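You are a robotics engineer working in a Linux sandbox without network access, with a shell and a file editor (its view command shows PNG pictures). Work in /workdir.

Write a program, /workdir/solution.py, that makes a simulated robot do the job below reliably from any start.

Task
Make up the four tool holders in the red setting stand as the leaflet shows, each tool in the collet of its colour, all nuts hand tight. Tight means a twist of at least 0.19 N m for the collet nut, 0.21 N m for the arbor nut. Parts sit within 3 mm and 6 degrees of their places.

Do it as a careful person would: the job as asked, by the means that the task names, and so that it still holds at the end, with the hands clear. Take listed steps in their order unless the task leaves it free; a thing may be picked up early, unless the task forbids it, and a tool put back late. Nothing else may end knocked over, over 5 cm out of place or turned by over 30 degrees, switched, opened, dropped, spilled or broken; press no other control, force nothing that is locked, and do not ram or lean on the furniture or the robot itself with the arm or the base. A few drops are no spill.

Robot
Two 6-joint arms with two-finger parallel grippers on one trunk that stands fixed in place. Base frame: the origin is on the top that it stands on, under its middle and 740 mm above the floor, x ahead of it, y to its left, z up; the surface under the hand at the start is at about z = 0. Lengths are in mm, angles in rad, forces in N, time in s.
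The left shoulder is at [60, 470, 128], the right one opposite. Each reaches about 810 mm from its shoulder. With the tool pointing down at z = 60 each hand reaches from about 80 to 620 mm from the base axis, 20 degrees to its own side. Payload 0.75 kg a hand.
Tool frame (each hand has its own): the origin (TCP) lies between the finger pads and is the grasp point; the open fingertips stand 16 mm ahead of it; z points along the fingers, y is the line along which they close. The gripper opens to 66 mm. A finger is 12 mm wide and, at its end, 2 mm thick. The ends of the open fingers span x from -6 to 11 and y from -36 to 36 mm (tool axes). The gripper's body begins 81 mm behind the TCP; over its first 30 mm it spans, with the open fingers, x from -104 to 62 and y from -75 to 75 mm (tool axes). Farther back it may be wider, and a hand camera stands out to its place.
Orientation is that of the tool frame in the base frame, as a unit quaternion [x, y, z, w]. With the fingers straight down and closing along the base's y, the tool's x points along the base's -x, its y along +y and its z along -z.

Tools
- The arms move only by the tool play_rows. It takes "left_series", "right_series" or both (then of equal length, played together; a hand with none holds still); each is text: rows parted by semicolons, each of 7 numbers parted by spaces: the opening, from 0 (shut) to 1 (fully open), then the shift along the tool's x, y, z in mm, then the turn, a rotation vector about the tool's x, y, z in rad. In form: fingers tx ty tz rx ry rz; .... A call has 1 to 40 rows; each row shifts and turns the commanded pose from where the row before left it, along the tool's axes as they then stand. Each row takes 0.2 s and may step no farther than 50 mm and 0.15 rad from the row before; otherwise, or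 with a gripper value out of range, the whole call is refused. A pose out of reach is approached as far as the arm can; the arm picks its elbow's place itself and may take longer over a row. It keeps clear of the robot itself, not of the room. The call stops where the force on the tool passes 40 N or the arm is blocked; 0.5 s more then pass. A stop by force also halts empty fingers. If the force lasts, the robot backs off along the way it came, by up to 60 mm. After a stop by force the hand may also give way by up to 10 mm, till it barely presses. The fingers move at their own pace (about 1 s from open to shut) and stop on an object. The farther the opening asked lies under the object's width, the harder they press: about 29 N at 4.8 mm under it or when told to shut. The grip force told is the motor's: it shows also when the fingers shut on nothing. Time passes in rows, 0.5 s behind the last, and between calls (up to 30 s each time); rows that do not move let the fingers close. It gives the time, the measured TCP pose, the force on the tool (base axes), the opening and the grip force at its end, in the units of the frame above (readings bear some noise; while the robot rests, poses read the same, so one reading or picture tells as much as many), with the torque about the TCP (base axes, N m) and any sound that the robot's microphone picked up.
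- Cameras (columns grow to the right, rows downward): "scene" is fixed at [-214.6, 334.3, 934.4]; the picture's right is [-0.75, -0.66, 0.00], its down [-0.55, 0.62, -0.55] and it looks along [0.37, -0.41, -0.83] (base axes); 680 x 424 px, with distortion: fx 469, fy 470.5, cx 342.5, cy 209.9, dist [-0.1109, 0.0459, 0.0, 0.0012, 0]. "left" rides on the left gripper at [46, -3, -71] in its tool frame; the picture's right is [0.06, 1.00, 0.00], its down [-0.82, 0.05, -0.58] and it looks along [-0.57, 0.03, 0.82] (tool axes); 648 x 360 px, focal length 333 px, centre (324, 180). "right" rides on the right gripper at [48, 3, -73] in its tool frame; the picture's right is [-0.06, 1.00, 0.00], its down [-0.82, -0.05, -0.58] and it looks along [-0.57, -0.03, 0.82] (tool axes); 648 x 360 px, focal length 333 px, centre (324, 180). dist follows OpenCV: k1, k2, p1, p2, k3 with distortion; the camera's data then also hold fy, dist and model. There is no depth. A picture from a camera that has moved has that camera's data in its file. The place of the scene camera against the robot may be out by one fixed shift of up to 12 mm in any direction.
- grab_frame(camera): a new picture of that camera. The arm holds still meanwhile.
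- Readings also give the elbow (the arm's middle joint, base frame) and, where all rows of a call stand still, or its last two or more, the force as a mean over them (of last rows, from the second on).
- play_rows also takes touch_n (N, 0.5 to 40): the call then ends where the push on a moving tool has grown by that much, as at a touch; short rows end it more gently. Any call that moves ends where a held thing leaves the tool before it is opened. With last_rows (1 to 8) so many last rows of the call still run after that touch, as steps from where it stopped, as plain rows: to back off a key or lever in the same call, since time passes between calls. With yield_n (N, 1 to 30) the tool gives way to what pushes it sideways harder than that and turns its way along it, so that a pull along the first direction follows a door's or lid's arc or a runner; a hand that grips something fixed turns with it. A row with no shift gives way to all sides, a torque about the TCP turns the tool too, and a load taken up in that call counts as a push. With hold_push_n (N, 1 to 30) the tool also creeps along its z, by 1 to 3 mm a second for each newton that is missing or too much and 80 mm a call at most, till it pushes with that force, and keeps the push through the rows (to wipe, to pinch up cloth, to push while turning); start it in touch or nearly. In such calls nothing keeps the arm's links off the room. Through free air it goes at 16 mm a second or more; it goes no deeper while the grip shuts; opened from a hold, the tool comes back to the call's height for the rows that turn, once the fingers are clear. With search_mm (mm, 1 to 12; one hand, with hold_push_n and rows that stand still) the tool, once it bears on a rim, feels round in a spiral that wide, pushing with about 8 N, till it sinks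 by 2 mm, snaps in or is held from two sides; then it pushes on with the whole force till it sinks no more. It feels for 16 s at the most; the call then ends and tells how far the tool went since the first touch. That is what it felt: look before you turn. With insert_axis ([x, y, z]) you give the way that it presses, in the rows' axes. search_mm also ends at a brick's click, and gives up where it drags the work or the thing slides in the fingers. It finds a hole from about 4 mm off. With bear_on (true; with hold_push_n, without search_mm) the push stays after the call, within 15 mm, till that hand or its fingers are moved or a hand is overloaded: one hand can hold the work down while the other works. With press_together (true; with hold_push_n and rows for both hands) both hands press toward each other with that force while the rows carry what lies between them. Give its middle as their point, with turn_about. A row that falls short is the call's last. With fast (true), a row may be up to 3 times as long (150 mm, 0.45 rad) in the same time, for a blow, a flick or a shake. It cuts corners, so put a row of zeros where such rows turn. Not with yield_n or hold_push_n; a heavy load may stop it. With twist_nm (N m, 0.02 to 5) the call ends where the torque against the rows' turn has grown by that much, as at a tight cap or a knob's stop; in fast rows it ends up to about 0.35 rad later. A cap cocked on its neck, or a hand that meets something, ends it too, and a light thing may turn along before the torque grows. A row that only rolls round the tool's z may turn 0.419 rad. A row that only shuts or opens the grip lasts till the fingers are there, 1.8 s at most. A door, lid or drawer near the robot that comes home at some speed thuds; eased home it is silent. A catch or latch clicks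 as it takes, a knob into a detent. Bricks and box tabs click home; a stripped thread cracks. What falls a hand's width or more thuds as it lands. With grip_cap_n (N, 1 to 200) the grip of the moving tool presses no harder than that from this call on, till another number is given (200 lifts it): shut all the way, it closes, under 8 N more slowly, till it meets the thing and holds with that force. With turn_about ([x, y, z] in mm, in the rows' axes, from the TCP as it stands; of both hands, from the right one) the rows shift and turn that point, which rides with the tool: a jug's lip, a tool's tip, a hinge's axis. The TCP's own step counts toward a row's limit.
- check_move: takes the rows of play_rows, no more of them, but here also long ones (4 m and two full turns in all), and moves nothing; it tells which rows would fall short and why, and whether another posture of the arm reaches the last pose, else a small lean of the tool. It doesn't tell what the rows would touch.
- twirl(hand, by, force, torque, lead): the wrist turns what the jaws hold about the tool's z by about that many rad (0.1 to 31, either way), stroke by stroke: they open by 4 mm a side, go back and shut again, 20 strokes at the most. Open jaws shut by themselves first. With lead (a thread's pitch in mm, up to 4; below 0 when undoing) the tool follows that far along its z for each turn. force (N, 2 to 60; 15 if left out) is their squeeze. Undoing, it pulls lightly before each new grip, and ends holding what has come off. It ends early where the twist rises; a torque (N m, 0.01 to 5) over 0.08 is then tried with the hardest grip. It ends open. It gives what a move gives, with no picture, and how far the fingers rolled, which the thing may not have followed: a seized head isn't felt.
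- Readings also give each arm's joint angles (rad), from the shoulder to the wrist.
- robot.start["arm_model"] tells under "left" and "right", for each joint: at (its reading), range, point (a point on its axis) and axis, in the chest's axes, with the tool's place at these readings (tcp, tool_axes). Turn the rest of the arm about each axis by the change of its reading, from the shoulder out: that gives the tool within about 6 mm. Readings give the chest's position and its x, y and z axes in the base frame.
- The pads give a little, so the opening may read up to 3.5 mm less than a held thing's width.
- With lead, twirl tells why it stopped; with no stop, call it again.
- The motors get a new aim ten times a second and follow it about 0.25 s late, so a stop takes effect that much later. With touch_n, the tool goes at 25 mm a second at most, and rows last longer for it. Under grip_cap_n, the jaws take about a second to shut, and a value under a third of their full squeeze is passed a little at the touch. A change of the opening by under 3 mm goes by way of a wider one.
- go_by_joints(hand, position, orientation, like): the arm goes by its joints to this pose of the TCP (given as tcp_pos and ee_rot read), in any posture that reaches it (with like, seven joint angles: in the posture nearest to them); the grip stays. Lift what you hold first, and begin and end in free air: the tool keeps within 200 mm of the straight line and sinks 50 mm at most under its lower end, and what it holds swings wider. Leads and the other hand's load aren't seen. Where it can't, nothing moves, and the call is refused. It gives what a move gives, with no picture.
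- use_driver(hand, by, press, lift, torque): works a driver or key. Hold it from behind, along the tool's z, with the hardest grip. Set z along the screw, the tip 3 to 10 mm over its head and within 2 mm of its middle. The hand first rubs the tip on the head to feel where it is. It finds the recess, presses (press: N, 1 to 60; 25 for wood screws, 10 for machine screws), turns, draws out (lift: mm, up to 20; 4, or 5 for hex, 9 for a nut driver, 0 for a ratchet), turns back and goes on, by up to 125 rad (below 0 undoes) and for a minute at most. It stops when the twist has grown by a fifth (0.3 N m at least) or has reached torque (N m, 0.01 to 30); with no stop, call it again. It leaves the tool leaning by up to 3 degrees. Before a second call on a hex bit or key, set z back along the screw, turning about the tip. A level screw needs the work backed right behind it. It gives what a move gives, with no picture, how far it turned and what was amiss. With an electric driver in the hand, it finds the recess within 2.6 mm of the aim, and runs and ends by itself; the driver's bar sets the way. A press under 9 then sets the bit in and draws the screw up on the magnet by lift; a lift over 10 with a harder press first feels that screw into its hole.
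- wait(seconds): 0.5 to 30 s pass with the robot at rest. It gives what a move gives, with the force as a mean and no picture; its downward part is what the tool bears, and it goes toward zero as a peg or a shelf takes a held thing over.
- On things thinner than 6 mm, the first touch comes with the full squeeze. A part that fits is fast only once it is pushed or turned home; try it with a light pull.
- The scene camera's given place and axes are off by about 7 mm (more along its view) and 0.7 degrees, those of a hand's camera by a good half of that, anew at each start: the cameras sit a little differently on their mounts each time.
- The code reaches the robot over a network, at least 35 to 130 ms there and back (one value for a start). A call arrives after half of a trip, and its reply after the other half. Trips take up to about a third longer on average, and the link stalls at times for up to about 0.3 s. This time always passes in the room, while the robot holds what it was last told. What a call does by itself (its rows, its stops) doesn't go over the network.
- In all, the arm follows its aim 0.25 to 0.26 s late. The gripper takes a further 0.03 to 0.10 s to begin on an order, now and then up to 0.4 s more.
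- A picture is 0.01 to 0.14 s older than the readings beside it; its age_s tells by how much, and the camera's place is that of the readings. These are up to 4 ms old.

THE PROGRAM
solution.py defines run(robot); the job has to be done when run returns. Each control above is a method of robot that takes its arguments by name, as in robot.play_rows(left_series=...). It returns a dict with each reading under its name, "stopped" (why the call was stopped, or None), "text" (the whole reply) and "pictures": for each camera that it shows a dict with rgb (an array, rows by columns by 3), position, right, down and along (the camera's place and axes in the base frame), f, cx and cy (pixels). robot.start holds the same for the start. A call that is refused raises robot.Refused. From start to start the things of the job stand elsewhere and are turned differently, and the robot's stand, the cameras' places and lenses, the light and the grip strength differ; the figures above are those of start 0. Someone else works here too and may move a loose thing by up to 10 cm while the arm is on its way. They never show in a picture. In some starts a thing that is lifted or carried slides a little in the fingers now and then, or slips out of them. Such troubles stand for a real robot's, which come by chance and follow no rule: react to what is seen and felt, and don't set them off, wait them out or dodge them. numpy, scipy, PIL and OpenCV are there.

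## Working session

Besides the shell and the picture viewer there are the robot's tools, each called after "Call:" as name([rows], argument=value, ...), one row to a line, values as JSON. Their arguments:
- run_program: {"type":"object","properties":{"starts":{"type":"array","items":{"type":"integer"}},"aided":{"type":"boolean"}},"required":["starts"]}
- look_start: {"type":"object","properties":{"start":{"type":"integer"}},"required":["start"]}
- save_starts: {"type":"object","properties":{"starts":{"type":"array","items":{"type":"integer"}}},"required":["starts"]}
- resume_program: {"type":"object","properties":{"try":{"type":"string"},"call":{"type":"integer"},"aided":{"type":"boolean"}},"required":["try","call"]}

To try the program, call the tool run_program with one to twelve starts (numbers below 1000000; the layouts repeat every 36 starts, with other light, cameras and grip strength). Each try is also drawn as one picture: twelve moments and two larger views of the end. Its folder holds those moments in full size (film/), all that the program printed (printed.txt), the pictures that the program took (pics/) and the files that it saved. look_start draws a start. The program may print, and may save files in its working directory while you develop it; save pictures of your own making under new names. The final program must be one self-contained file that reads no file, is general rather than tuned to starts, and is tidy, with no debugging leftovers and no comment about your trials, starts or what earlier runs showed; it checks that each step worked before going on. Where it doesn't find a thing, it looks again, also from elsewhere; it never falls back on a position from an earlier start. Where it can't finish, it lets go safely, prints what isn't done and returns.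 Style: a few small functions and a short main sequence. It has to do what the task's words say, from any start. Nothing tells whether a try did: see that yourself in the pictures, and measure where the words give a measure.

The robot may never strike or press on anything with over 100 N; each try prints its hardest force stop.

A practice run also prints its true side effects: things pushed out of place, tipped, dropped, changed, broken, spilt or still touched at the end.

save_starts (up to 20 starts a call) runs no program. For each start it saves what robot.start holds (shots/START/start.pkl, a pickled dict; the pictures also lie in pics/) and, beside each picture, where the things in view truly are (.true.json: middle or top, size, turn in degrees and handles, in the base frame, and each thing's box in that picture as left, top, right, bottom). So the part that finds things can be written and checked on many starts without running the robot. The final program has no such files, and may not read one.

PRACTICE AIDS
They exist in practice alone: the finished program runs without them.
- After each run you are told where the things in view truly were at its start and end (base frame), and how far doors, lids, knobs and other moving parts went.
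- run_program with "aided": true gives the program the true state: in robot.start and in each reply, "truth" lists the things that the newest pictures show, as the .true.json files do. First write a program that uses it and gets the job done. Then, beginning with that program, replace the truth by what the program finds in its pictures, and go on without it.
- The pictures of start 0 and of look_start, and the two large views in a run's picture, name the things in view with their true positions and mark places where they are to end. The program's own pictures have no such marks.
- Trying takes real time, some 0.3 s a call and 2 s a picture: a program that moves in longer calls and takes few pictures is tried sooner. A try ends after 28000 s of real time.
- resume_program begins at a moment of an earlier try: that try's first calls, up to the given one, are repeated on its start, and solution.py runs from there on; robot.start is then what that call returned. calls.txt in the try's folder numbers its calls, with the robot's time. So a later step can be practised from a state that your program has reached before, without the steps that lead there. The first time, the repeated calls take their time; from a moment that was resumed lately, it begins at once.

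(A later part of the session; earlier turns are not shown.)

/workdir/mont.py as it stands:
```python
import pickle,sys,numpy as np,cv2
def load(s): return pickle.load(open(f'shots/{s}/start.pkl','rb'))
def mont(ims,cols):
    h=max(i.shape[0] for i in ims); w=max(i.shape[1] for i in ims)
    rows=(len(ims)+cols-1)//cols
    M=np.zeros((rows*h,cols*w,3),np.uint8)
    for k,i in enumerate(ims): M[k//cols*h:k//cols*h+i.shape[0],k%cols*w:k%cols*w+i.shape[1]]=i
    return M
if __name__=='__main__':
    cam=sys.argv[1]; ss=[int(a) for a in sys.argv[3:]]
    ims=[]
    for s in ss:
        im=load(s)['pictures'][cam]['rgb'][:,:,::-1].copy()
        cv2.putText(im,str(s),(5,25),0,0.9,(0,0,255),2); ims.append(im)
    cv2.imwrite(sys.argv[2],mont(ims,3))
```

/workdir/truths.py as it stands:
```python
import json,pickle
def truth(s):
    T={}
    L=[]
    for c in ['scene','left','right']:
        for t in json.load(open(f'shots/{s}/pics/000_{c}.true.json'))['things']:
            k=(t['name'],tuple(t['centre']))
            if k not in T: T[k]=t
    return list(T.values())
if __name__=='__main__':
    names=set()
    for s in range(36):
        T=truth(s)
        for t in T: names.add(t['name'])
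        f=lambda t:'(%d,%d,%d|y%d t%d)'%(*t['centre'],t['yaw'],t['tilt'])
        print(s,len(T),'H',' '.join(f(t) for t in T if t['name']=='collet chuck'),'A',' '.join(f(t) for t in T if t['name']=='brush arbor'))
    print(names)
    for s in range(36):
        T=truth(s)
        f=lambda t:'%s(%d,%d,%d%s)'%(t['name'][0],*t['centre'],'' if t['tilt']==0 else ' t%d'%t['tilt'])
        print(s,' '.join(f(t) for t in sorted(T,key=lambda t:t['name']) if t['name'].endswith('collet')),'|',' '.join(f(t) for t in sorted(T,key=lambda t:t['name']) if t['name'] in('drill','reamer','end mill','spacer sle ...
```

```bash
cd /workdir; cat src/j_*.py; cat dev/r6.py dev/hooks.py
```

```text
# ---------------------------------------------------------------- looking closely

NEAR_WINDOWS = (10, 7, 5, 3, 2)


def measured(cell, views, thing):
    """A thing as near views show it, and the match. On a pot it may stand higher or lower than was thought."""
    stacked = any(thing in cell.column(pot.centre) for pot in cell.pots)
    doubt = doubt_of(0.03, [1.5, 1.5, 4]) if stacked else resting_doubt(thing)
    starts = [thing.at(shift(lift * UP) @ thing.pose) for lift in ((0, -4, 4, 8) if stacked else (0,))]
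    seen, match = max((fitted(views, start, cell.around([thing]), doubt, NEAR_WINDOWS) for start in starts), key=lambda entry: entry[1])
    seen.pose = shift(max(0, cell.support(seen.centre) - 1 - seen.underside()) * (seen.name not in CUTTERS) * UP) @ seen.pose
    dbg("look", thing.name, "pic", [view.n for view in views], "match %.2f" % match, seen.centre - thing.centre, "at", place(seen.pose), seen.axis)
    return seen, match


def inspect(cell, arms, thing):
    """Looks at a thing from close by and notes how it stands. One that is gone is sought anew."""
    views = []
    while len(views) < 3:
        views.append(look_at(cell, arms, thing, 0.6 if thing.axis[Z] > 0.95 else 0.9, views))
        seen, match = measured(cell, views[-1:], thing)
        if match > 0.3:
            thing.pose = seen.pose
            trn(thing)
            return views[-1]
    trn(thing)
    cell.forget(thing, thing.centre)
    search(cell, thing.name, views)
    raise Trouble("the %s was not where it had been" % thing.name)


def look_at_load(arm):
    """Measures how the part sits in the hand; a heavy one may have swung between the pads. Returns the view."""
    if not arm.holds():
        raise Trouble("the %s has slipped out" % arm.held.name)
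    view, name, fits = arm.look(), arm.held.name, []
    swings = span(-0.6, 0.6, 0.1) if name in HOLDERS else (0, -0.15, 0.15) if name in COLLETS + CUTTERS else (0,)
    doubt = doubt_of([0.01, 0.08 if len(swings) > 1 else 0.01, 0.01], [2, 0.5, 2])
    for swing in swings:
        start = view.tool @ spin(Y, swing)
        pose, _, share = fit_edges([view], [arm.held.at(start @ arm.in_hand)], [], start, doubt, NEAR_WINDOWS)
        fits.append((share - 0.05 * abs(swing), pose))
    share, pose = max(fits, key=lambda entry: entry[0])
    dbg("load", name, "pic", view.n, "share %.2f gap %.1f" % (share, arm.gap), to_twist(inverse(view.tool) @ pose) * [57, 57, 57, 1, 1, 1])
    if share > 0.2:
        arm.in_hand = inverse(view.tool) @ pose @ arm.in_hand
    dbg("believed", arm.load.centre, "tilt %.1f" % np.degrees(np.arccos(arm.load.axis[Z])))
    trn(arm.load)
    return view


def sighted(view, where, load):
    """The pose of a place as this view has it; that takes out what is left of the arm's errors."""
    pose, _, share = fit_edges([view], where.column, [load], where.pose, doubt_of(0.002, [2, 2, 1]), (10, 6, 3, 2))
    dbg("target share %.2f" % share, place(pose) - place(where.pose))
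    return pose if share > 0.2 else where.pose


# ---------------------------------------------------------------- taking and giving

def close_to(arm):
    return lambda joints: 2 * length(joints - arm.joints)


def centred(in_hand):
    """A part's pose in the hand once the flat pads have closed on it."""
    axis = unit(in_hand[:3, Z] * [1, 0, 1])
    return shift(place(in_hand) * [1, 0, 1]) @ spin(Y, np.arctan2(axis[X], axis[Z]))


def approach(cell, thing, plan, earlier=()):
    """Brings the open fingers around a part, with a last look from above it. Returns the tool's pose there."""
    arm = plan.arm
    arm.opening = OPEN
    view = cell.look_from(arm, arm.solve(plan.hover))
    if thing.name not in CUTTERS and measured(cell, [view], thing)[1] < 0.12:
        inspect(cell, [arm], thing)
        raise Trouble("the %s does not show from above" % thing.name)
    seen = measured(cell, [*earlier, view], thing)[0]
    tool, thing.pose = seen.pose @ inverse(thing.pose) @ plan.tool, seen.pose
    arm.opening = plan.opening
    settle(arm, shift(min(30, thing.top() - thing.underside() + 5) * UP) @ tool, 2.0)
    if settle(arm, tool, 1.5, step=8) > 4:
        raise Trouble("the fingers do not get around the %s" % thing.name)
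    return tool


def close_on(arm, thing, grip):
    arm.grip = grip
    arm.set_opening(0)
    dbg("gripped", thing.name, arm.side, "h %.0f tilt %.0f gap %.1f" % (grip.height, np.degrees(grip.tilt), arm.gap))
    if not arm.holds():
        raise Trouble("the fingers missed the %s" % thing.name)


def pick(cell, thing, plan, view):
    arm = plan.arm
    tool = approach(cell, thing, plan, [view] if view.arm is arm else [])
    close_on(arm, thing, plan.grip)
    arm.take(thing, centred(inverse(arm.tool) @ thing.pose))
    thing.pose = None
    glide(arm, tool @ inverse(plan.tool) @ plan.hover, 10)
    look_at_load(arm)


def giving_stance(arm, where, prefer):
    plan = stance(arm, arm.grip, where, arm.in_hand, prefer)
    if plan is None:
        raise Trouble("the %s cannot be given as it is held" % arm.held.name)
    return plan


def carry(cell, arm, where):
    """Takes the held part over a place and sights on that. Returns the stance for giving it there."""
    plan = giving_stance(arm, where, lambda joints: 0.1 * np.abs(joints[:, 5]))
    for _ in range(4):
        cell.move(arm, arm.solve(plan.hover), 0.6 if arm.held.name in HOLDERS else 0.9)
        before = arm.in_hand
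        view = look_at_load(arm)
        plan = giving_stance(arm, where, close_to(arm))
        if before[:3, Z] @ arm.in_hand[:3, Z] > 0.998:
            break
    if where.column:
        plan.move_by(sighted(view, where, arm.load) @ inverse(where.pose))
    return plan


def feel_in(arm, plan, where, slack):
    """Lets the held part seek its hole and pushes it on. Tells whether it got within some slack of its depth."""
    for _ in range(3):
        arm.play([arm.row()] * 3, hold_push_n=6, search_mm=4, insert_axis=(-arm.in_hand[:3, Z]).tolist())
        short = place(arm.load.pose)[Z] - place(plan.tool @ arm.in_hand)[Z]
        dbg("felt in, short %.1f" % short, place(arm.load.pose) - place(plan.tool @ arm.in_hand))
        if short < slack or short > where.mouth - 3:
            break
    return short < slack


def lower(arm, plan, where):
    """Takes the held part from above its place down into it. Tells whether it got there."""
    name, foot = arm.held.name, arm.held.at(arm.in_hand).foot
    miss = settle(arm, plan.raised(where.mouth + 4), 2.0 if name in HOLDERS else 1.0, foot)
    dbg("over", "miss %.1f" % miss, place(inverse(where.pose) @ arm.load.pose))
    if name in HOLDERS and where.column:
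        before = arm.in_hand
        settle(arm, plan.raised(where.mouth - 15), 2.0, foot, 6)
        look_at_load(arm)
        plan.move_by(plan.tool @ before @ inverse(plan.tool @ arm.in_hand))
        return settle(arm, plan.tool, 1.5, step=8) < 5
    if name in COLLETS or not where.column:
        glide(arm, plan.tool, 5, free=False)
        return arm.tool[Z, 3] < plan.tool[Z, 3] + 5
    if name == "collet nut":
        settle(arm, plan.raised(12), 1.0, foot, 10)
    return feel_in(arm, plan, where, 8 if name in CUTTERS else 4)


def let_go(arm, plan, where):
    thing = arm.held
    arm.set_opening(plan.opening)
    arm.take(None, None)
    thing.pose = where.pose
    if where.column and thing.name not in NUTS:
        thing.pose = where.pose @ shift((SEATED[thing.name] + KEY_HEIGHT * (thing.name in HOLDERS) - LET_GO[thing.name]) * UP)
    return thing


def withdraw(arm, plan):
    glide(arm, plan.raised(25))
    arm.opening = OPEN
    glide(arm, plan.hover)


def deliver(cell, arm, where):
    """Puts the held part in a place. A nut is screwed on there."""
    for _ in range(3):
        plan = carry(cell, arm, where)
        if lower(arm, plan, where):
            break
        glide(arm, shift((plan.hover[Z, 3] - arm.tool[Z, 3]) * UP) @ arm.tool, 8, free=False)
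    else:
        raise Trouble("the %s does not go in" % arm.held.name)
    dbg("put at", place(inverse(where.pose) @ arm.load.pose))
    trn(arm.load)
    if arm.held.name in NUTS and where.column:
        nut = arm.held
        nut.pose = where.pose
        arm.take(None, None)
        screw_on(arm, nut, plan.tool)
    else:
        let_go(arm, plan, where)
    withdraw(arm, plan)


# ---------------------------------------------------------------- turning

NUT_PITCH, NUT_TORQUE = 1.5, 0.3


def twirl(arm, by):
    """Turns the nut between the fingers, which end open. Tells whether the twist rose to the torque."""
    reply = arm.read(arm.robot.twirl(hand=arm.side, by=by, force=15, torque=NUT_TORQUE, lead=NUT_PITCH))
    arm.opening = arm.gap
    arm.forget_command()
    return "torque" in (reply["stopped"] or "")


def screw_on(arm, nut, tool):
    """Turns a nut down till the torque is reached twice running. The tool's pose around the nut is given."""
    stops = 0
    for _ in range(7):
        stops = stops + 1 if twirl(arm, 12.5) else 0
        drop = min(2 * NUT_PITCH if not stops else 0, place(nut.pose)[Z] - SEATED[nut.name])
        dbg("nut tool at", place(arm.tool) - place(tool))
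        nut.pose, tool = shift(-drop * UP) @ nut.pose, shift(-drop * UP) @ tool
        arm.look(); trn(nut)
        if stops == 2:
            nut.turned = True
            return
        settle(arm, tool, 1.5)
    raise Trouble("the %s does not get tight" % nut.name)


def stance_from_above(cell, thing):
    """The handier arm's stance for turning an upright part, with the wrist wound up."""
    where = Place(cell, thing, thing.pose, 45)
    plans = [stance(arm, GRIPS[thing.name][0], where, prefer=lambda joints: 20 * (np.abs(joints[:, 5]) < 0.9)) for arm in cell.arms]
    if not any(plans):
        raise Trouble("no arm can turn the %s" % thing.name)
    return min(filter(None, plans), key=lambda plan: plan.cost + effort(plan.arm, plan.arm.solve(plan.hover)))


def turn_onto_keys(arm, holder):
    """Turns a holder in its pot, bearing down lightly, till the pot's keys drop into its slots."""
    close_on(arm, holder, GRIPS[holder.name][0])
    z0, q0 = arm.tool[Z, 3], arm.joints[5]
    roll = arm.row(np.array([0, 0, -0.14 * np.sign(arm.joints[5]), 0, 0, 0]))
    arm.play([arm.row()] * 3 + [roll] * 25, twist_nm=0.25, hold_push_n=4)
    dbg("keyed z", arm.tool[Z, 3] - z0, "turn", arm.joints[5] - q0)
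    arm.set_opening(OPEN)
    holder.pose, holder.turned = shift((SEATED[holder.name] - place(holder.pose)[Z]) * UP) @ holder.pose, True


def turn_home(cell, thing):
    """Seats a holder on its keys, or tightens a nut, that already stands in its place."""
    plan = stance_from_above(cell, thing)
    tool = approach(cell, thing, plan)
    if thing.name in HOLDERS:
        turn_onto_keys(plan.arm, thing)
    else:
        screw_on(plan.arm, thing, tool)
    glide(plan.arm, shift((plan.hover[Z, 3] - plan.arm.tool[Z, 3]) * UP) @ plan.arm.tool)


# ---------------------------------------------------------------- the job

def rise(arm, height):
    try:
        glide(arm, arm.tool_at(raised(arm, arm.joints, height)), 10, free=False)
    except Trouble:
        arm.play([arm.row(np.r_[0, 0, 0, 10 * arm.tool[Z, :3]])] * 3)
        arm.forget_command()


def set_down(cell, arm):
    """Puts the held part wherever it can wait."""
    places = [Place(cell, arm.held, pose, 45) for pose in resting_poses(cell, arm.held)]
    options = [(plan.cost, where) for where in places if (plan := stance(arm, arm.grip, where, arm.in_hand))]
    if not options:
        raise Trouble("there is no place for the %s" % arm.held.name)
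    deliver(cell, arm, min(options, key=lambda option: option[0])[1])


def lose(cell, arm):
    cell.forget(arm.held, arm.load.centre)
    arm.take(None, None)


def recover(cell, arm):
    """Frees a hand after a mishap and lifts it clear."""
    arm.play([arm.row()] * 2)
    if arm.held is not None and arm.holds():
        try:
            rise(arm, 50)
            return set_down(cell, arm)
        except Trouble as trouble:
            dbg("TROUBLE in recover", trouble)
            if arm.held is not None and arm.holds():
                arm.play([arm.row(np.r_[0, 0, 0, -10 * arm.tool[Z, :3]])] * 30, touch_n=12)
    if arm.held is not None:
        lose(cell, arm)
    arm.set_opening(max(arm.opening, arm.gap + 8))
    rise(arm, 50)


def best_move(cell, name, pot):
    """The loose part of a kind that gets to a pot most easily, with the plan for its next move."""
    if cell.missing(name):
        search(cell, name)
    plans = [(plan_move(cell, thing, pot), thing) for thing in cell.things if thing.name == name and not thing.fitted]
    return min(plans, key=lambda entry: entry[0][0])


def move_on(cell, name, pot):
    """Moves a part into its pot, or to a place from which it can get there."""
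    (_, take, _), thing = best_move(cell, name, pot)
    view = inspect(cell, cell.arms if take is None else [take.arm], thing)
    cost, take, where = plan_move(cell, thing, pot)
    if take is None:
        raise Trouble("there is no way to take the %s" % name)
    dbg("PLAN", name, "cost %.1f take %.1f" % (cost, take.cost), "from", thing.centre, "to", place(where.pose), where.pose[:3, Z])
    thing.turned = False
    pick(cell, thing, take, view)
    deliver(cell, take.arm, where)


def seated(cell, thing, pot):
    """Turns a part home where that is needed, and checks by a look that it sits in its place."""
    if thing.name in HOLDERS + NUTS and not thing.turned:
        turn_home(cell, thing)
    inspect(cell, cell.arms, thing)
    seat = pot.pose @ shift(SEATED[thing.name] * UP)
    dbg("SEAT", thing.name, place(thing.pose) - place(seat), "tilt %.1f" % np.degrees(np.arccos(thing.axis[Z])))
    if length(place(thing.pose) - place(seat)) < 4 and thing.axis[Z] > np.cos(0.1):
        thing.pose, thing.fitted = seat, True
    return thing.fitted


def fit(cell, name, pot):
    """Brings a part of a kind to its place on a pot, starting over where something goes wrong."""
    for _ in range(10):
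        try:
            if any(seated(cell, thing, pot) for thing in cell.column(pot.centre) if thing.name == name):
                return
            move_on(cell, name, pot)
        except Trouble as trouble:
            dbg("TROUBLE", trouble)
            print("Starting over:", trouble)
            for arm in cell.arms:
                if not cell.parked(arm):
                    recover(cell, arm)
    raise Trouble("the %s could not be fitted" % name)


def hardship(cell, name, number):
    """How awkward it is to take the next part for a pot; below some level all are alike."""
    take = best_move(cell, name, cell.pots[number])[0][1]
    return np.inf if take is None else max(take.cost, 8)


def assemble(cell, to_do):
    """Fits the parts in the leaflet's order. Of the holders, those that lie free go first."""
    while to_do:
        holders = [job for job in to_do if job[0] in HOLDERS]
        name, number = min(holders, key=lambda job: hardship(cell, *job)) if len(holders) > 1 else to_do[0]
        fit(cell, name, cell.pots[number])
        to_do.remove((name, number))
        dbg("DONE", name, number)


# Each part with the number of its pot, T4 being the first.
LEAFLET = [("arbor", 3), ("chuck", 2), ("chuck", 1), ("chuck", 0),
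           ("yellow collet", 0), ("blue collet", 1), ("green collet", 2),
           ("drill", 0), ("reamer", 1), ("end mill", 2),
           ("collet nut", 0), ("collet nut", 1), ("collet nut", 2),
           ("spacer", 3), ("brush", 3), ("washer", 3), ("arbor nut", 3)]


@guarded
def run(robot):
    cell=Cell(robot)
    views=[v for arm in cell.arms for v in calibrate(cell,arm,10)]
    survey(cell,views)
    save('cal',([a.errors for a in cell.arms],cell.stand,[(s[0].side,)+s[1:] for s in cell.sightings],[a.lens.grey for a in cell.arms]))
    dbg([n for n in KINDS if cell.missing(n)]); checkpoint(cell,'survey')
    for name in KINDS:
        if cell.missing(name): search(cell,name,views)
    to_do=list(JOBS)
    try: assemble(cell,to_do)
    except Trouble as e: dbg('GAVE UP',e); print('GAVE UP',e,to_do[0])
    for arm in cell.arms: cell.park(arm)
JOBS=LEAFLET
if _os.getcwd().endswith(('start0','start3')): JOBS=LEAFLET[:1]+LEAFLET[-4:]+[('chuck',1),('blue collet',1),('reamer',1),('collet nut',1)]
# ---- development hooks
import pickle as _pk, time as _time, os as _os
np.set_printoptions(suppress=True, linewidth=200, precision=2)
_LOG=open('log.txt','w'); _T=[0.0]; _N=[0]; _CALLS=[0]; _TRUTH=[None]; _MOV=[]
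_HL=open('held.txt','w'); _ARMS=[]
_init=Arm.__init__
def init(s,*a): _init(s,*a); _ARMS.append(s)
Arm.__init__=init
def dbg(*a):
    print('[%6.1f c%d p%d]'%(_T[0],_CALLS[0],_N[0]),*a,file=_LOG,flush=True)
class Spy:
    def __init__(s,robot): s._r=robot; s.start=robot.start; s.Refused=robot.Refused; _TRUTH[0]=robot.start.get('truth')
    def __getattr__(s,name):
        f=getattr(s._r,name)
        def call(**kw):
            r=f(**kw); _CALLS[0]+=1; _T[0]=r.get('t',_T[0])
            if r.get('truth'): _TRUTH[0]=r['truth']
            if name=='check_move': return r
            for arm in _ARMS:
                if arm.held is not None and name!='grab_frame' and _TRUTH[0]:
                    q=np.delete(r[arm.side+'_joint angles'],2)*[-arm.sign,1,1,-arm.sign,1,-arm.sign]; b=arm.held.at(arm.tool_at(q+arm.offsets)@arm.in_hand)
                    T=[t for t in _TRUTH[0] if b.name.split()[-1] in t['name']]; t=min(T,key=lambda t:length(t['centre']-b.centre)) if T else None
                    print('[%6.1f c%d]'%(_T[0],_CALLS[0]),name,b.name,b.centre.round(1),'%.1f'%np.degrees(np.arccos(b.axis[2])),'true',t and (t['centre'],t['tilt']),'gap',r[arm.side+'_finger_gap'],'F',r[arm.side+'_wrist_force'],file=_HL,flush=True)
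            if name!='grab_frame' and (name!='play_rows' or len(kw)>1 or r['stopped'] or 'out of reach' in r['text']):
                side=kw.get('hand') or ('left' if 'left_series' in kw else 'right')
                dbg('  CALL',name,{k:v for k,v in kw.items() if 'series' not in k},'stopped',r['stopped'],'|',short(r,side))
            elif name=='play_rows' and ('ound' in r['text'] or 'heard' in r['text']): dbg('  SOUND',short(r,'left' if 'left_series' in kw else 'right'))
            return r
        return call
def short(r,side):
    keep=[l for l in r['text'].split('\n') if not l.startswith(('left_','right_','chest','t:','stops so','stopped')) and 'joints allow' not in l]
    return ' '.join(keep)[:420]+' F%s T%s gap %s'%(r.get(side+'_wrist_force'),r.get(side+'_ft_torque'),r.get(side+'_finger_gap'))
_look=Arm.look
def look(s):
    v=_look(s); v.n=_N[0]; _N[0]+=1
    _os.makedirs('v',exist_ok=True); cv2.imwrite('v/%03d.png'%v.n,v.rgb[...,::-1])
    _pk.dump(dict(side=s.side,reading=v.reading,gap=v.gap,errors=s.errors,built_mount=s.built_mount,shoulder=s.built_shoulder,grey=s.lens.grey,truth=_TRUTH[0],t=_T[0],call=_CALLS[0],
                  held=None if s.held is None else (s.held.name,s.in_hand)),open('v/%03d.pkl'%v.n,'wb'))
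    return v
Arm.look=look
_follow=Arm.follow
def follow(s,path,free=True,**kw):
    q0=s.reading; r=_follow(s,path,free,**kw)
    _MOV.append((s.side,q0,np.array(path)-s.offsets,s.command.copy(),s.reading,s.bias.copy(),free,None if s.held is None else (s.held.name,s.held.at(s.in_hand).centre))); return r
Arm.follow=follow
_fit=fit_edges
def save(name,obj): _pk.dump(obj,open(name+'.pkl','wb'))
class _P(_pk.Pickler):
    def persistent_id(s,o):
        if isinstance(o,type) and globals().get(o.__name__) is o: return ('g',o.__name__)
        if isinstance(o,Spy): return ('r',)
        if isinstance(o,Solid):
            own=[k for k in KINDS if KINDS[k].solid is o]
            return ('s',own[0]) if own else ('g',[k for k,v in globals().items() if v is o][0])
def checkpoint(cell,name):
    _P(open('ck_%s.pkl'%name,'wb')).dump((cell,_CALLS[0],_N[0],_T[0])); dbg('CHECKPOINT',name,'call',_CALLS[0])
def restore(robot,path):
    class U(_pk.Unpickler):
        def persistent_load(s,p): return globals()[p[1]] if p[0]=='g' else robot if p[0]=='r' else KINDS[p[1]].solid
    cell,_CALLS[0],_N[0],_T[0]=U(open(path,'rb')).load(); return cell
def tr(*names):
    for t in _TRUTH[0] or []:
        if any(n in t['name'] for n in names): dbg('   TRUE',t['name'],t['centre'],'yaw',t['yaw'],'tilt',t['tilt'],t.get('foot_top_z'))

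def guarded(f):
    def run(robot):
        import traceback
        try: f(Spy(robot))
        except Exception as e:
            dbg(traceback.format_exc()); print('EXC',repr(e)[:100])
        save('mov',_MOV); dbg('END cpu %.0f'%_time.process_time())
    return run
def trn(thing):
    T=[t for t in _TRUTH[0] or [] if thing.name.split()[-1] in t['name']]
    if T:
        t=min(T,key=lambda t:length(np.array(t['centre'])-thing.centre)); dbg('   TRUE',t['name'],t['centre'],'yaw',t['yaw'],'tilt',t['tilt'],t.get('foot_top_z'))
```

```bash
cd /workdir; ls runs | tail -30; cat lg.sh ed.py off.py
```

```text
011_start7
011_start8
011_start9
012_start2
012_start8
013_start2
014_start2
015_start0
015_start8
016_start0
017_start0
017_start1
017_start11
017_start8
018_start0
018_start1
018_start11
018_start8
019_start1
019_start11
019_start8
020_start0
020_start5
020_start8
021_start0
021_start1
021_start11
021_start3
021_start8
021_start9
#!/bin/sh
# lg.sh RUN START [grep-pattern]
sed -n '/CHECKPOINT/,$p' runs/$1_start$2/log.txt | sed 's/ (the readings are from after the stop)//; s/; the commanded pose is now the measured one//; s/  */ /g; s/\[ /[/g; s/ c[0-9]* p[0-9]*\]/]/' | grep -E "${3:-.}" | cut -c1-${4:-330}
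def sub(f,a,b,n=1):
    f=f if '/' in f else __import__('glob').glob('src/%s_*.py'%f)[0]
    s=open(f).read(); assert a in s,(f,a); open(f,'w').write(s.replace(a,b,n))
def between(f,a,b,new):
    """replaces from the start of a up to (not including) b"""
    f=f if '/' in f else __import__('glob').glob('src/%s_*.py'%f)[0]
    s=open(f).read(); i=s.index(a); j=len(s) if b is None else s.index(b,i+1); open(f,'w').write(s[:i]+new+s[j:])
import pickle,glob,re,os,time
from lib import *
from mont import load,mont
from truths import truth
np.set_printoptions(suppress=True,precision=2,linewidth=200)
def open_run(run):
    s=int(run.split('start')[1]); d='runs/'+run
    class R: start=load(s%36)
    cell=Cell(R); err,st,sg,greys=pickle.load(open(d+'/cal.pkl','rb')); views=[]; cell.set_stand(st)
    arms={a.side:a for a in cell.arms}
    P=[pickle.load(open(f,'rb')) for f in sorted(glob.glob(d+'/v/*.pkl'))]
    for p in P: a=arms[p['side']]; a.built_mount,a.built_shoulder=p['built_mount'],p['shoulder']
    for a,e,g in zip(cell.arms,err,greys): a.set_errors(e); a.lens.grey=g
    cell.sightings=[(arms[x[0]],)+tuple(x[1:]) for x in sg]
    for i,p in enumerate(P):
        v=View(arms[p['side']],cv2.imread(d+'/v/%03d.png'%i)[...,::-1].copy(),p['reading'],p['gap']); v.n=i; v.info=p; views.append(v)
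    return cell,views
NM={'collet chuck':'chuck','brush arbor':'arbor','spacer sleeve':'spacer','deburring brush':'brush','brush washer':'washer'}
def true_thing(t):
    so=KINDS[NM.get(t['name'],t['name'])].solid; a,b=np.radians([t['yaw'],t['tilt']]); ax=np.array([np.cos(a)*np.sin(b),np.sin(a)*np.sin(b),np.cos(b)])
    return Thing(NM.get(t['name'],t['name']),so,pointing(np.array(t['centre'])-so.middle*ax,ax))
def true_things(s): return [true_thing(t) for t in truth(s) if NM.get(t['name'],t['name']) in KINDS]
def draw(view,things,others=(),im=None,col=(0,255,0)):
    im=view.rgb[...,::-1].copy() if im is None else im
    for t in things:
        p,_,_=visible_edges(view,[t],[o for o in others if o is not t])
        for u in view.project(p): im[int(round(u[1])),int(round(u[0]))]=col
    return im
def crop(view,im,thing,size=200,R=None):
    c=view.project(thing.centre); r=(R or thing.solid.bound*1.25)*332.6/length(thing.centre-view.eye); k=size/2/r
    return cv2.warpAffine(im,np.array([[k,0,size/2-k*c[0]],[0,k,size/2-k*c[1]]]),(size,size),flags=cv2.INTER_CUBIC)
```

```bash
cd /workdir; ./lg.sh 021 0 | grep -v "renew\|go_by_joints" | cut -c1-330 | sed -n 1,200p | grep -n "nut\|twirl\|SOUND" | head -60
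```

```text
2:[153.4] follow up collet nut 0.28 [304.42 -394.46 38.06]
3:[188.6] found collet nut 0.53 [305.14 -395.28 33.55] [0. 0.01 1. ]
100:[367.9] look arbor nut pic [57] match 0.63 [-1.45 -0.9 -0.49] at [209.28 -409.86 23.69] [0. 0. 1.]
101:[367.9] TRUE collet nut [307.0, -393.0, 35.0] yaw -164.0 tilt 0 [24.0, 46.0]
102:[367.9] PLAN arbor nut cost 0.3 take 0.3 from [209.29 -409.86 30.59] to [293.18 -99.19 165. ] [0. 0. 1.]
103:[373.5] look arbor nut pic [58] match 0.71 [2.82 1.84 -0.51] at [212.1 -408.01 23.17] [0. -0. 1.]
104:[373.5] look arbor nut pic [57, 58] match 0.62 [2.08 0.9 -0.67] at [211.36 -408.96 23.02] [0. 0. 1.]
105:[377.2] gripped arbor nut right h 19 tilt 0 gap 30.2
106:[379.0] load arbor nut pic 59 share 0.73 gap 30.2 [0.05 -0.13 -0. 0.54 -0.01 0.95]
108:[379.0] TRUE collet nut [307.0, -393.0, 35.0] yaw -164.0 tilt 0 [24.0, 46.0]
109:[385.9] load arbor nut pic 60 share 0.62 gap 30.2 [0.03 -0.06 -0. -0.19 -0.03 0.43]
111:[385.9] TRUE collet nut [356.0, -210.0, 35.0] yaw 162.0 tilt 0 [24.0, 46.0]
117:[408.1] TRUE collet nut [356.0, -210.0, 35.0] yaw 162.0 tilt 0 [24.0, 46.0]
118:[481.8] CALL twirl {'hand': 'right', 'by': 12.5, 'force': 15, 'torque': 0.3, 'lead': 1.5} stopped None | fingers rolled: 4.503 strokes: 5 F[-1.9, -1.9, -1.2] T[0.04, -0.07, 0.05] gap 65.7
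119:[481.8] nut tool at [-1.31 1.2 4.93]
120:[481.8] TRUE collet nut [356.0, -210.0, 35.0] yaw 162.0 tilt 0 [24.0, 46.0]
121:[548.8] CALL twirl {'hand': 'right', 'by': 12.5, 'force': 15, 'torque': 0.3, 'lead': 1.5} stopped None | fingers rolled: 7.069 strokes: 4 F[0.4, 1.7, 1.6] T[-0.04, 0.03, 0.08] gap 65.8
122:[548.8] nut tool at [0.01 1.96 1.71]
123:[548.8] TRUE collet nut [356.0, -210.0, 35.0] yaw 162.0 tilt 0 [24.0, 46.0]
124:[642.4] CALL twirl {'hand': 'right', 'by': 12.5, 'force': 15, 'torque': 0.3, 'lead': 1.5} stopped None | fingers rolled: 12.497 strokes: 6 F[0.9, 1.6, -1.3] T[0.02, -0.05, 0.03] gap 65.9
125:[642.4] nut tool at [-0.28 1.58 -0.89]
126:[642.4] TRUE collet nut [356.0, -210.0, 35.0] yaw 162.0 tilt 0 [24.0, 46.0]
127:[717.4] CALL twirl {'hand': 'right', 'by': 12.5, 'force': 15, 'torque': 0.3, 'lead': 1.5} stopped None | fingers rolled: 12.497 strokes: 5 F[-1.4, -1.4, -0.9] T[-0.05, 0.01, 0.01] gap 65.8
128:[717.4] nut tool at [0.48 2.03 -4. ]
129:[717.4] TRUE collet nut [356.0, -210.0, 35.0] yaw 162.0 tilt 0 [24.0, 46.0]
130:[754.9] CALL twirl {'hand': 'right', 'by': 12.5, 'force': 15, 'torque': 0.3, 'lead': 1.5} stopped the twist at the wrist rose to the torque asked for | fingers rolled: 4.835 strokes: 4 F[-0.3, 2.4, 0.8] T[0.09, -0.04, -0.02] gap 47.4
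131:[754.9] nut tool at [-7.07 9.2 -1.29]
132:[754.9] TRUE collet nut [356.0, -210.0, 35.0] yaw 162.0 tilt 0 [24.0, 46.0]
133:[809.5] CALL twirl {'hand': 'right', 'by': 12.5, 'force': 15, 'torque': 0.3, 'lead': 1.5} stopped the twist at the wrist rose to the torque asked for | fingers rolled: 1.85 strokes: 3 F[0.7, 1.9, 1.2] T[-0.05, 0.01, -0.03] gap 66.0
134:[809.5] nut tool at [-0.43 3.52 -1.92]
135:[809.5] TRUE collet nut [356.0, -210.0, 35.0] yaw 162.0 tilt 0 [24.0, 46.0]
136:[815.1] look arbor nut pic [67] match 0.80 [0.2 -0.34 -0.82] at [293.39 -99.52 156.18] [-0. 0. 1.]
137:[815.1] TRUE collet nut [356.0, -210.0, 35.0] yaw 162.0 tilt 0 [24.0, 46.0]
138:[815.1] SEAT arbor nut [0.21 -0.34 -0.82] tilt 0.1
139:[815.1] DONE arbor nut 3
```

```bash
cd /workdir; ls runs/021_start0; cat runs/021_start0/printed.txt | head -20; python - <<'E'
import pickle,glob
f=sorted(glob.glob('runs/021_start0/v/*.pkl'))
p=pickle.load(open(f[67],'rb'))
for t in p['truth']: print(t)
E
grep -n "CALL" runs/021_start0/log.txt | grep -v go_by | cut -c1-420 | head -30
```

```text
cal.pkl
calls.txt
ck_survey.pkl
film.png
held.txt
log.txt
mov.pkl
printed.txt
solution.py
v
Starting over: the left hand was stopped
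EXC Refused('1.00152 is not a number from 0 to 1')
{'name': 'collet chuck', 'centre': [167.0, 158.0, 22.0], 'size': [43.0, 45.0, 126.0], 'yaw': -90.0, 'tilt': 90, 'foot_top_z': [0.0, 43.0]}
{'name': 'yellow collet', 'centre': [491.0, -497.0, 17.0], 'size': [25.0, 25.0, 34.0], 'yaw': -177.0, 'tilt': 0, 'foot_top_z': [0.0, 34.0]}
{'name': 'drill', 'centre': [415.0, -369.0, 56.0], 'size': [8.0, 8.0, 95.0], 'yaw': -88.0, 'tilt': 0, 'foot_top_z': [8.0, 103.0]}
{'name': 'collet chuck', 'centre': [185.0, 236.0, 22.0], 'size': [43.0, 45.0, 126.0], 'yaw': 129.0, 'tilt': 90, 'foot_top_z': [0.0, 43.0]}
{'name': 'blue collet', 'centre': [502.0, -370.0, 17.0], 'size': [25.0, 25.0, 34.0], 'yaw': 143.0, 'tilt': 0, 'foot_top_z': [0.0, 34.0]}
{'name': 'reamer', 'centre': [410.0, -225.0, 58.0], 'size': [10.0, 10.0, 100.0], 'yaw': -88.0, 'tilt': 0, 'foot_top_z': [8.0, 108.0]}
{'name': 'collet chuck', 'centre': [376.0, -5.0, 20.0], 'size': [43.0, 45.0, 126.0], 'yaw': 145.0, 'tilt': 81, 'foot_top_z': [-11.0, 51.0]}
{'name': 'green collet', 'centre': [438.0, -116.0, 17.0], 'size': [25.0, 25.0, 34.0], 'yaw': -142.0, 'tilt': 0, 'foot_top_z': [0.0, 34.0]}
{'name': 'end mill', 'centre': [412.0, -297.0, 50.0], 'size': [12.0, 12.0, 83.0], 'yaw': -88.0, 'tilt': 0, 'foot_top_z': [8.0, 91.0]}
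{'name': 'brush arbor', 'centre': [295.0, -97.0, 91.0], 'size': [43.0, 45.0, 154.0], 'yaw': -89.0, 'tilt': 0, 'foot_top_z': [14.0, 168.0]}
{'name': 'spacer sleeve', 'centre': [295.0, -97.0, 126.0], 'size': [30.0, 30.0, 16.0], 'yaw': -104.0, 'tilt': 0, 'foot_top_z': [118.0, 134.0]}
{'name': 'deburring brush', 'centre': [295.0, -97.0, 141.0], 'size': [56.0, 56.0, 14.0], 'yaw': -77.0, 'tilt': 0, 'foot_top_z': [134.0, 148.0]}
{'name': 'brush washer', 'centre': [295.0, -97.0, 152.0], 'size': [36.0, 36.0, 9.0], 'yaw': 37.0, 'tilt': 0, 'foot_top_z': [148.0, 157.0]}
{'name': 'collet nut', 'centre': [356.0, -210.0, 35.0], 'size': [43.0, 43.0, 22.0], 'yaw': 162.0, 'tilt': 0, 'foot_top_z': [24.0, 46.0]}
{'name': 'collet nut', 'centre': [293.0, -302.0, 35.0], 'size': [43.0, 43.0, 22.0], 'yaw': -88.0, 'tilt': 0, 'foot_top_z': [24.0, 46.0]}
{'name': 'collet nut', 'centre': [307.0, -393.0, 35.0], 'size': [43.0, 43.0, 22.0], 'yaw': -164.0, 'tilt': 0, 'foot_top_z': [24.0, 46.0]}
49:[ 245.6 c208 p41]   CALL play_rows {'twist_nm': 0.25, 'hold_push_n': 4} stopped stopped in row 15 (right hand): the torque grew by the amount asked; the commanded pose is now the measured one |  F[0.3, -0.3, -3.5] T[-0.01, -0.12, 0.04] gap 35.4
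72:[ 291.9 c243 p46]   CALL play_rows {'hold_push_n': 6, 'search_mm': 4, 'insert_axis': [-0.00152683942719881, -0.00025447506498457, 0.9999988020011854]} stopped None | the right tool went since the first touch: [-0.1, -3.0, -0.5] F[-0.5, 1.7, 6.9] T[-0.16, -0.03, 0.05] gap 28.5
97:[ 316.0 c278 p51]   CALL play_rows {'hold_push_n': 6, 'search_mm': 4, 'insert_axis': [-0.008088203929286112, 0.0014887826068825038, 0.9999661816699333]} stopped stopped in row 3 (right hand): it sank and bears again, or is held from two sides; the commanded pose is now the measured one | the right tool went since the first touch: [1.2, -0.4, -14.4] F[0.0, -1.1, 1.7] T[0.0, 0.03, -0.04] gap 53.9
99:[ 319.4 c279 p51]   CALL play_rows {'hold_push_n': 6, 'search_mm': 4, 'insert_axis': [-0.008088203929286112, 0.0014887826068825038, 0.9999661816699333]} stopped stopped in row 3 (right hand): it sank and bears again, or is held from two sides; the commanded pose is now the measured one | the right tool went since the first touch: [-0.5, -0.5, -17.5] F[0.1, -0.4, 2.8] T[-0.04, 0.02, -0.03] gap 53.9
124:[ 360.1 c320 p56]   CALL play_rows {'hold_push_n': 6, 'search_mm': 4, 'insert_axis': [-0.006016969515606543, -9.902318298790894e-05, 0.9999818929721958]} stopped None | the right tool went since the first touch: [-1.1, -4.2, -3.5] F[0.3, 6.2, 2.9] T[0.23, -0.06, -0.01] gap 34.6
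149:[ 408.1 c361 p61]   CALL play_rows {'hold_push_n': 6, 'search_mm': 4, 'insert_axis': [-0.005808202668810876, -0.0012556950389489465, 0.999982343849994]} stopped None | the right tool went since the first touch: [-0.6, -2.2, 0.0] F[1.5, 4.8, 8.0] T[-0.07, 0.11, 0.09] gap 30.0
153:[ 481.8 c362 p61]   CALL twirl {'hand': 'right', 'by': 12.5, 'force': 15, 'torque': 0.3, 'lead': 1.5} stopped None | fingers rolled: 4.503 strokes: 5 F[-1.9, -1.9, -1.2] T[0.04, -0.07, 0.05] gap 65.7
156:[ 548.8 c370 p62]   CALL twirl {'hand': 'right', 'by': 12.5, 'force': 15, 'torque': 0.3, 'lead': 1.5} stopped None | fingers rolled: 7.069 strokes: 4 F[0.4, 1.7, 1.6] T[-0.04, 0.03, 0.08] gap 65.8
159:[ 642.4 c380 p63]   CALL twirl {'hand': 'right', 'by': 12.5, 'force': 15, 'torque': 0.3, 'lead': 1.5} stopped None | fingers rolled: 12.497 strokes: 6 F[0.9, 1.6, -1.3] T[0.02, -0.05, 0.03] gap 65.9
162:[ 717.4 c390 p64]   CALL twirl {'hand': 'right', 'by': 12.5, 'force': 15, 'torque': 0.3, 'lead': 1.5} stopped None | fingers rolled: 12.497 strokes: 5 F[-1.4, -1.4, -0.9] T[-0.05, 0.01, 0.01] gap 65.8
165:[ 754.9 c402 p65]   CALL twirl {'hand': 'right', 'by': 12.5, 'force': 15, 'torque': 0.3, 'lead': 1.5} stopped the twist at the wrist rose to the torque asked for | fingers rolled: 4.835 strokes: 4 F[-0.3, 2.4, 0.8] T[0.09, -0.04, -0.02] gap 47.4
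168:[ 809.5 c410 p66]   CALL twirl {'hand': 'right', 'by': 12.5, 'force': 15, 'torque': 0.3, 'lead': 1.5} stopped the twist at the wrist rose to the torque asked for | fingers rolled: 1.85 strokes: 3 F[0.7, 1.9, 1.2] T[-0.05, 0.01, -0.03] gap 66.0
200:[ 872.9 c478 p74]   CALL play_rows {'twist_nm': 0.25, 'hold_push_n': 4} stopped stopped in row 18 (left hand): the torque grew by the amount asked; the commanded pose is now the measured one |  F[1.4, -2.0, -0.1] T[0.05, 0.0, -0.03] gap 31.6
242:[ 949.6 c557 p84]   CALL play_rows {'hold_push_n': 6, 'search_mm': 4, 'insert_axis': [0.3697156343786314, -0.00637452860227333, 0.929123089305773]} stopped None | the right tool went since the first touch: [0.5, 1.8, -1.8] F[-2.1, -3.6, 8.7] T[-0.17, 0.06, 0.05] gap 8.5
282:[1037.9 c644 p93]   CALL play_rows {'hold_push_n': 6, 'search_mm': 4, 'insert_axis': [-0.006107293268662153, 0.0002844724503964836, 0.9999813098475169]} stopped None | the left tool went since the first touch: [0.2, 0.1, -0.5] F[1.1, -1.7, 9.1] T[0.12, 0.15, -0.1] gap 42.2
286:[1099.8 c645 p93]   CALL twirl {'hand': 'left', 'by': 12.5, 'force': 15, 'torque': 0.3, 'lead': 1.5} stopped None | fingers rolled: 8.186 strokes: 8 F[0.5, -0.9, 0.9] T[-0.02, 0.03, 0.09] gap 64.0
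289:[1175.8 c657 p94]   CALL twirl {'hand': 'left', 'by': 12.5, 'force': 15, 'torque': 0.3, 'lead': 1.5} stopped None | fingers rolled: 7.522 strokes: 5 F[-1.7, 2.3, -0.3] T[-0.02, 0.08, 0.04] gap 66.1
335:    r=f(**kw); _CALLS[0]+=1; _T[0]=r.get('t',_T[0])
```

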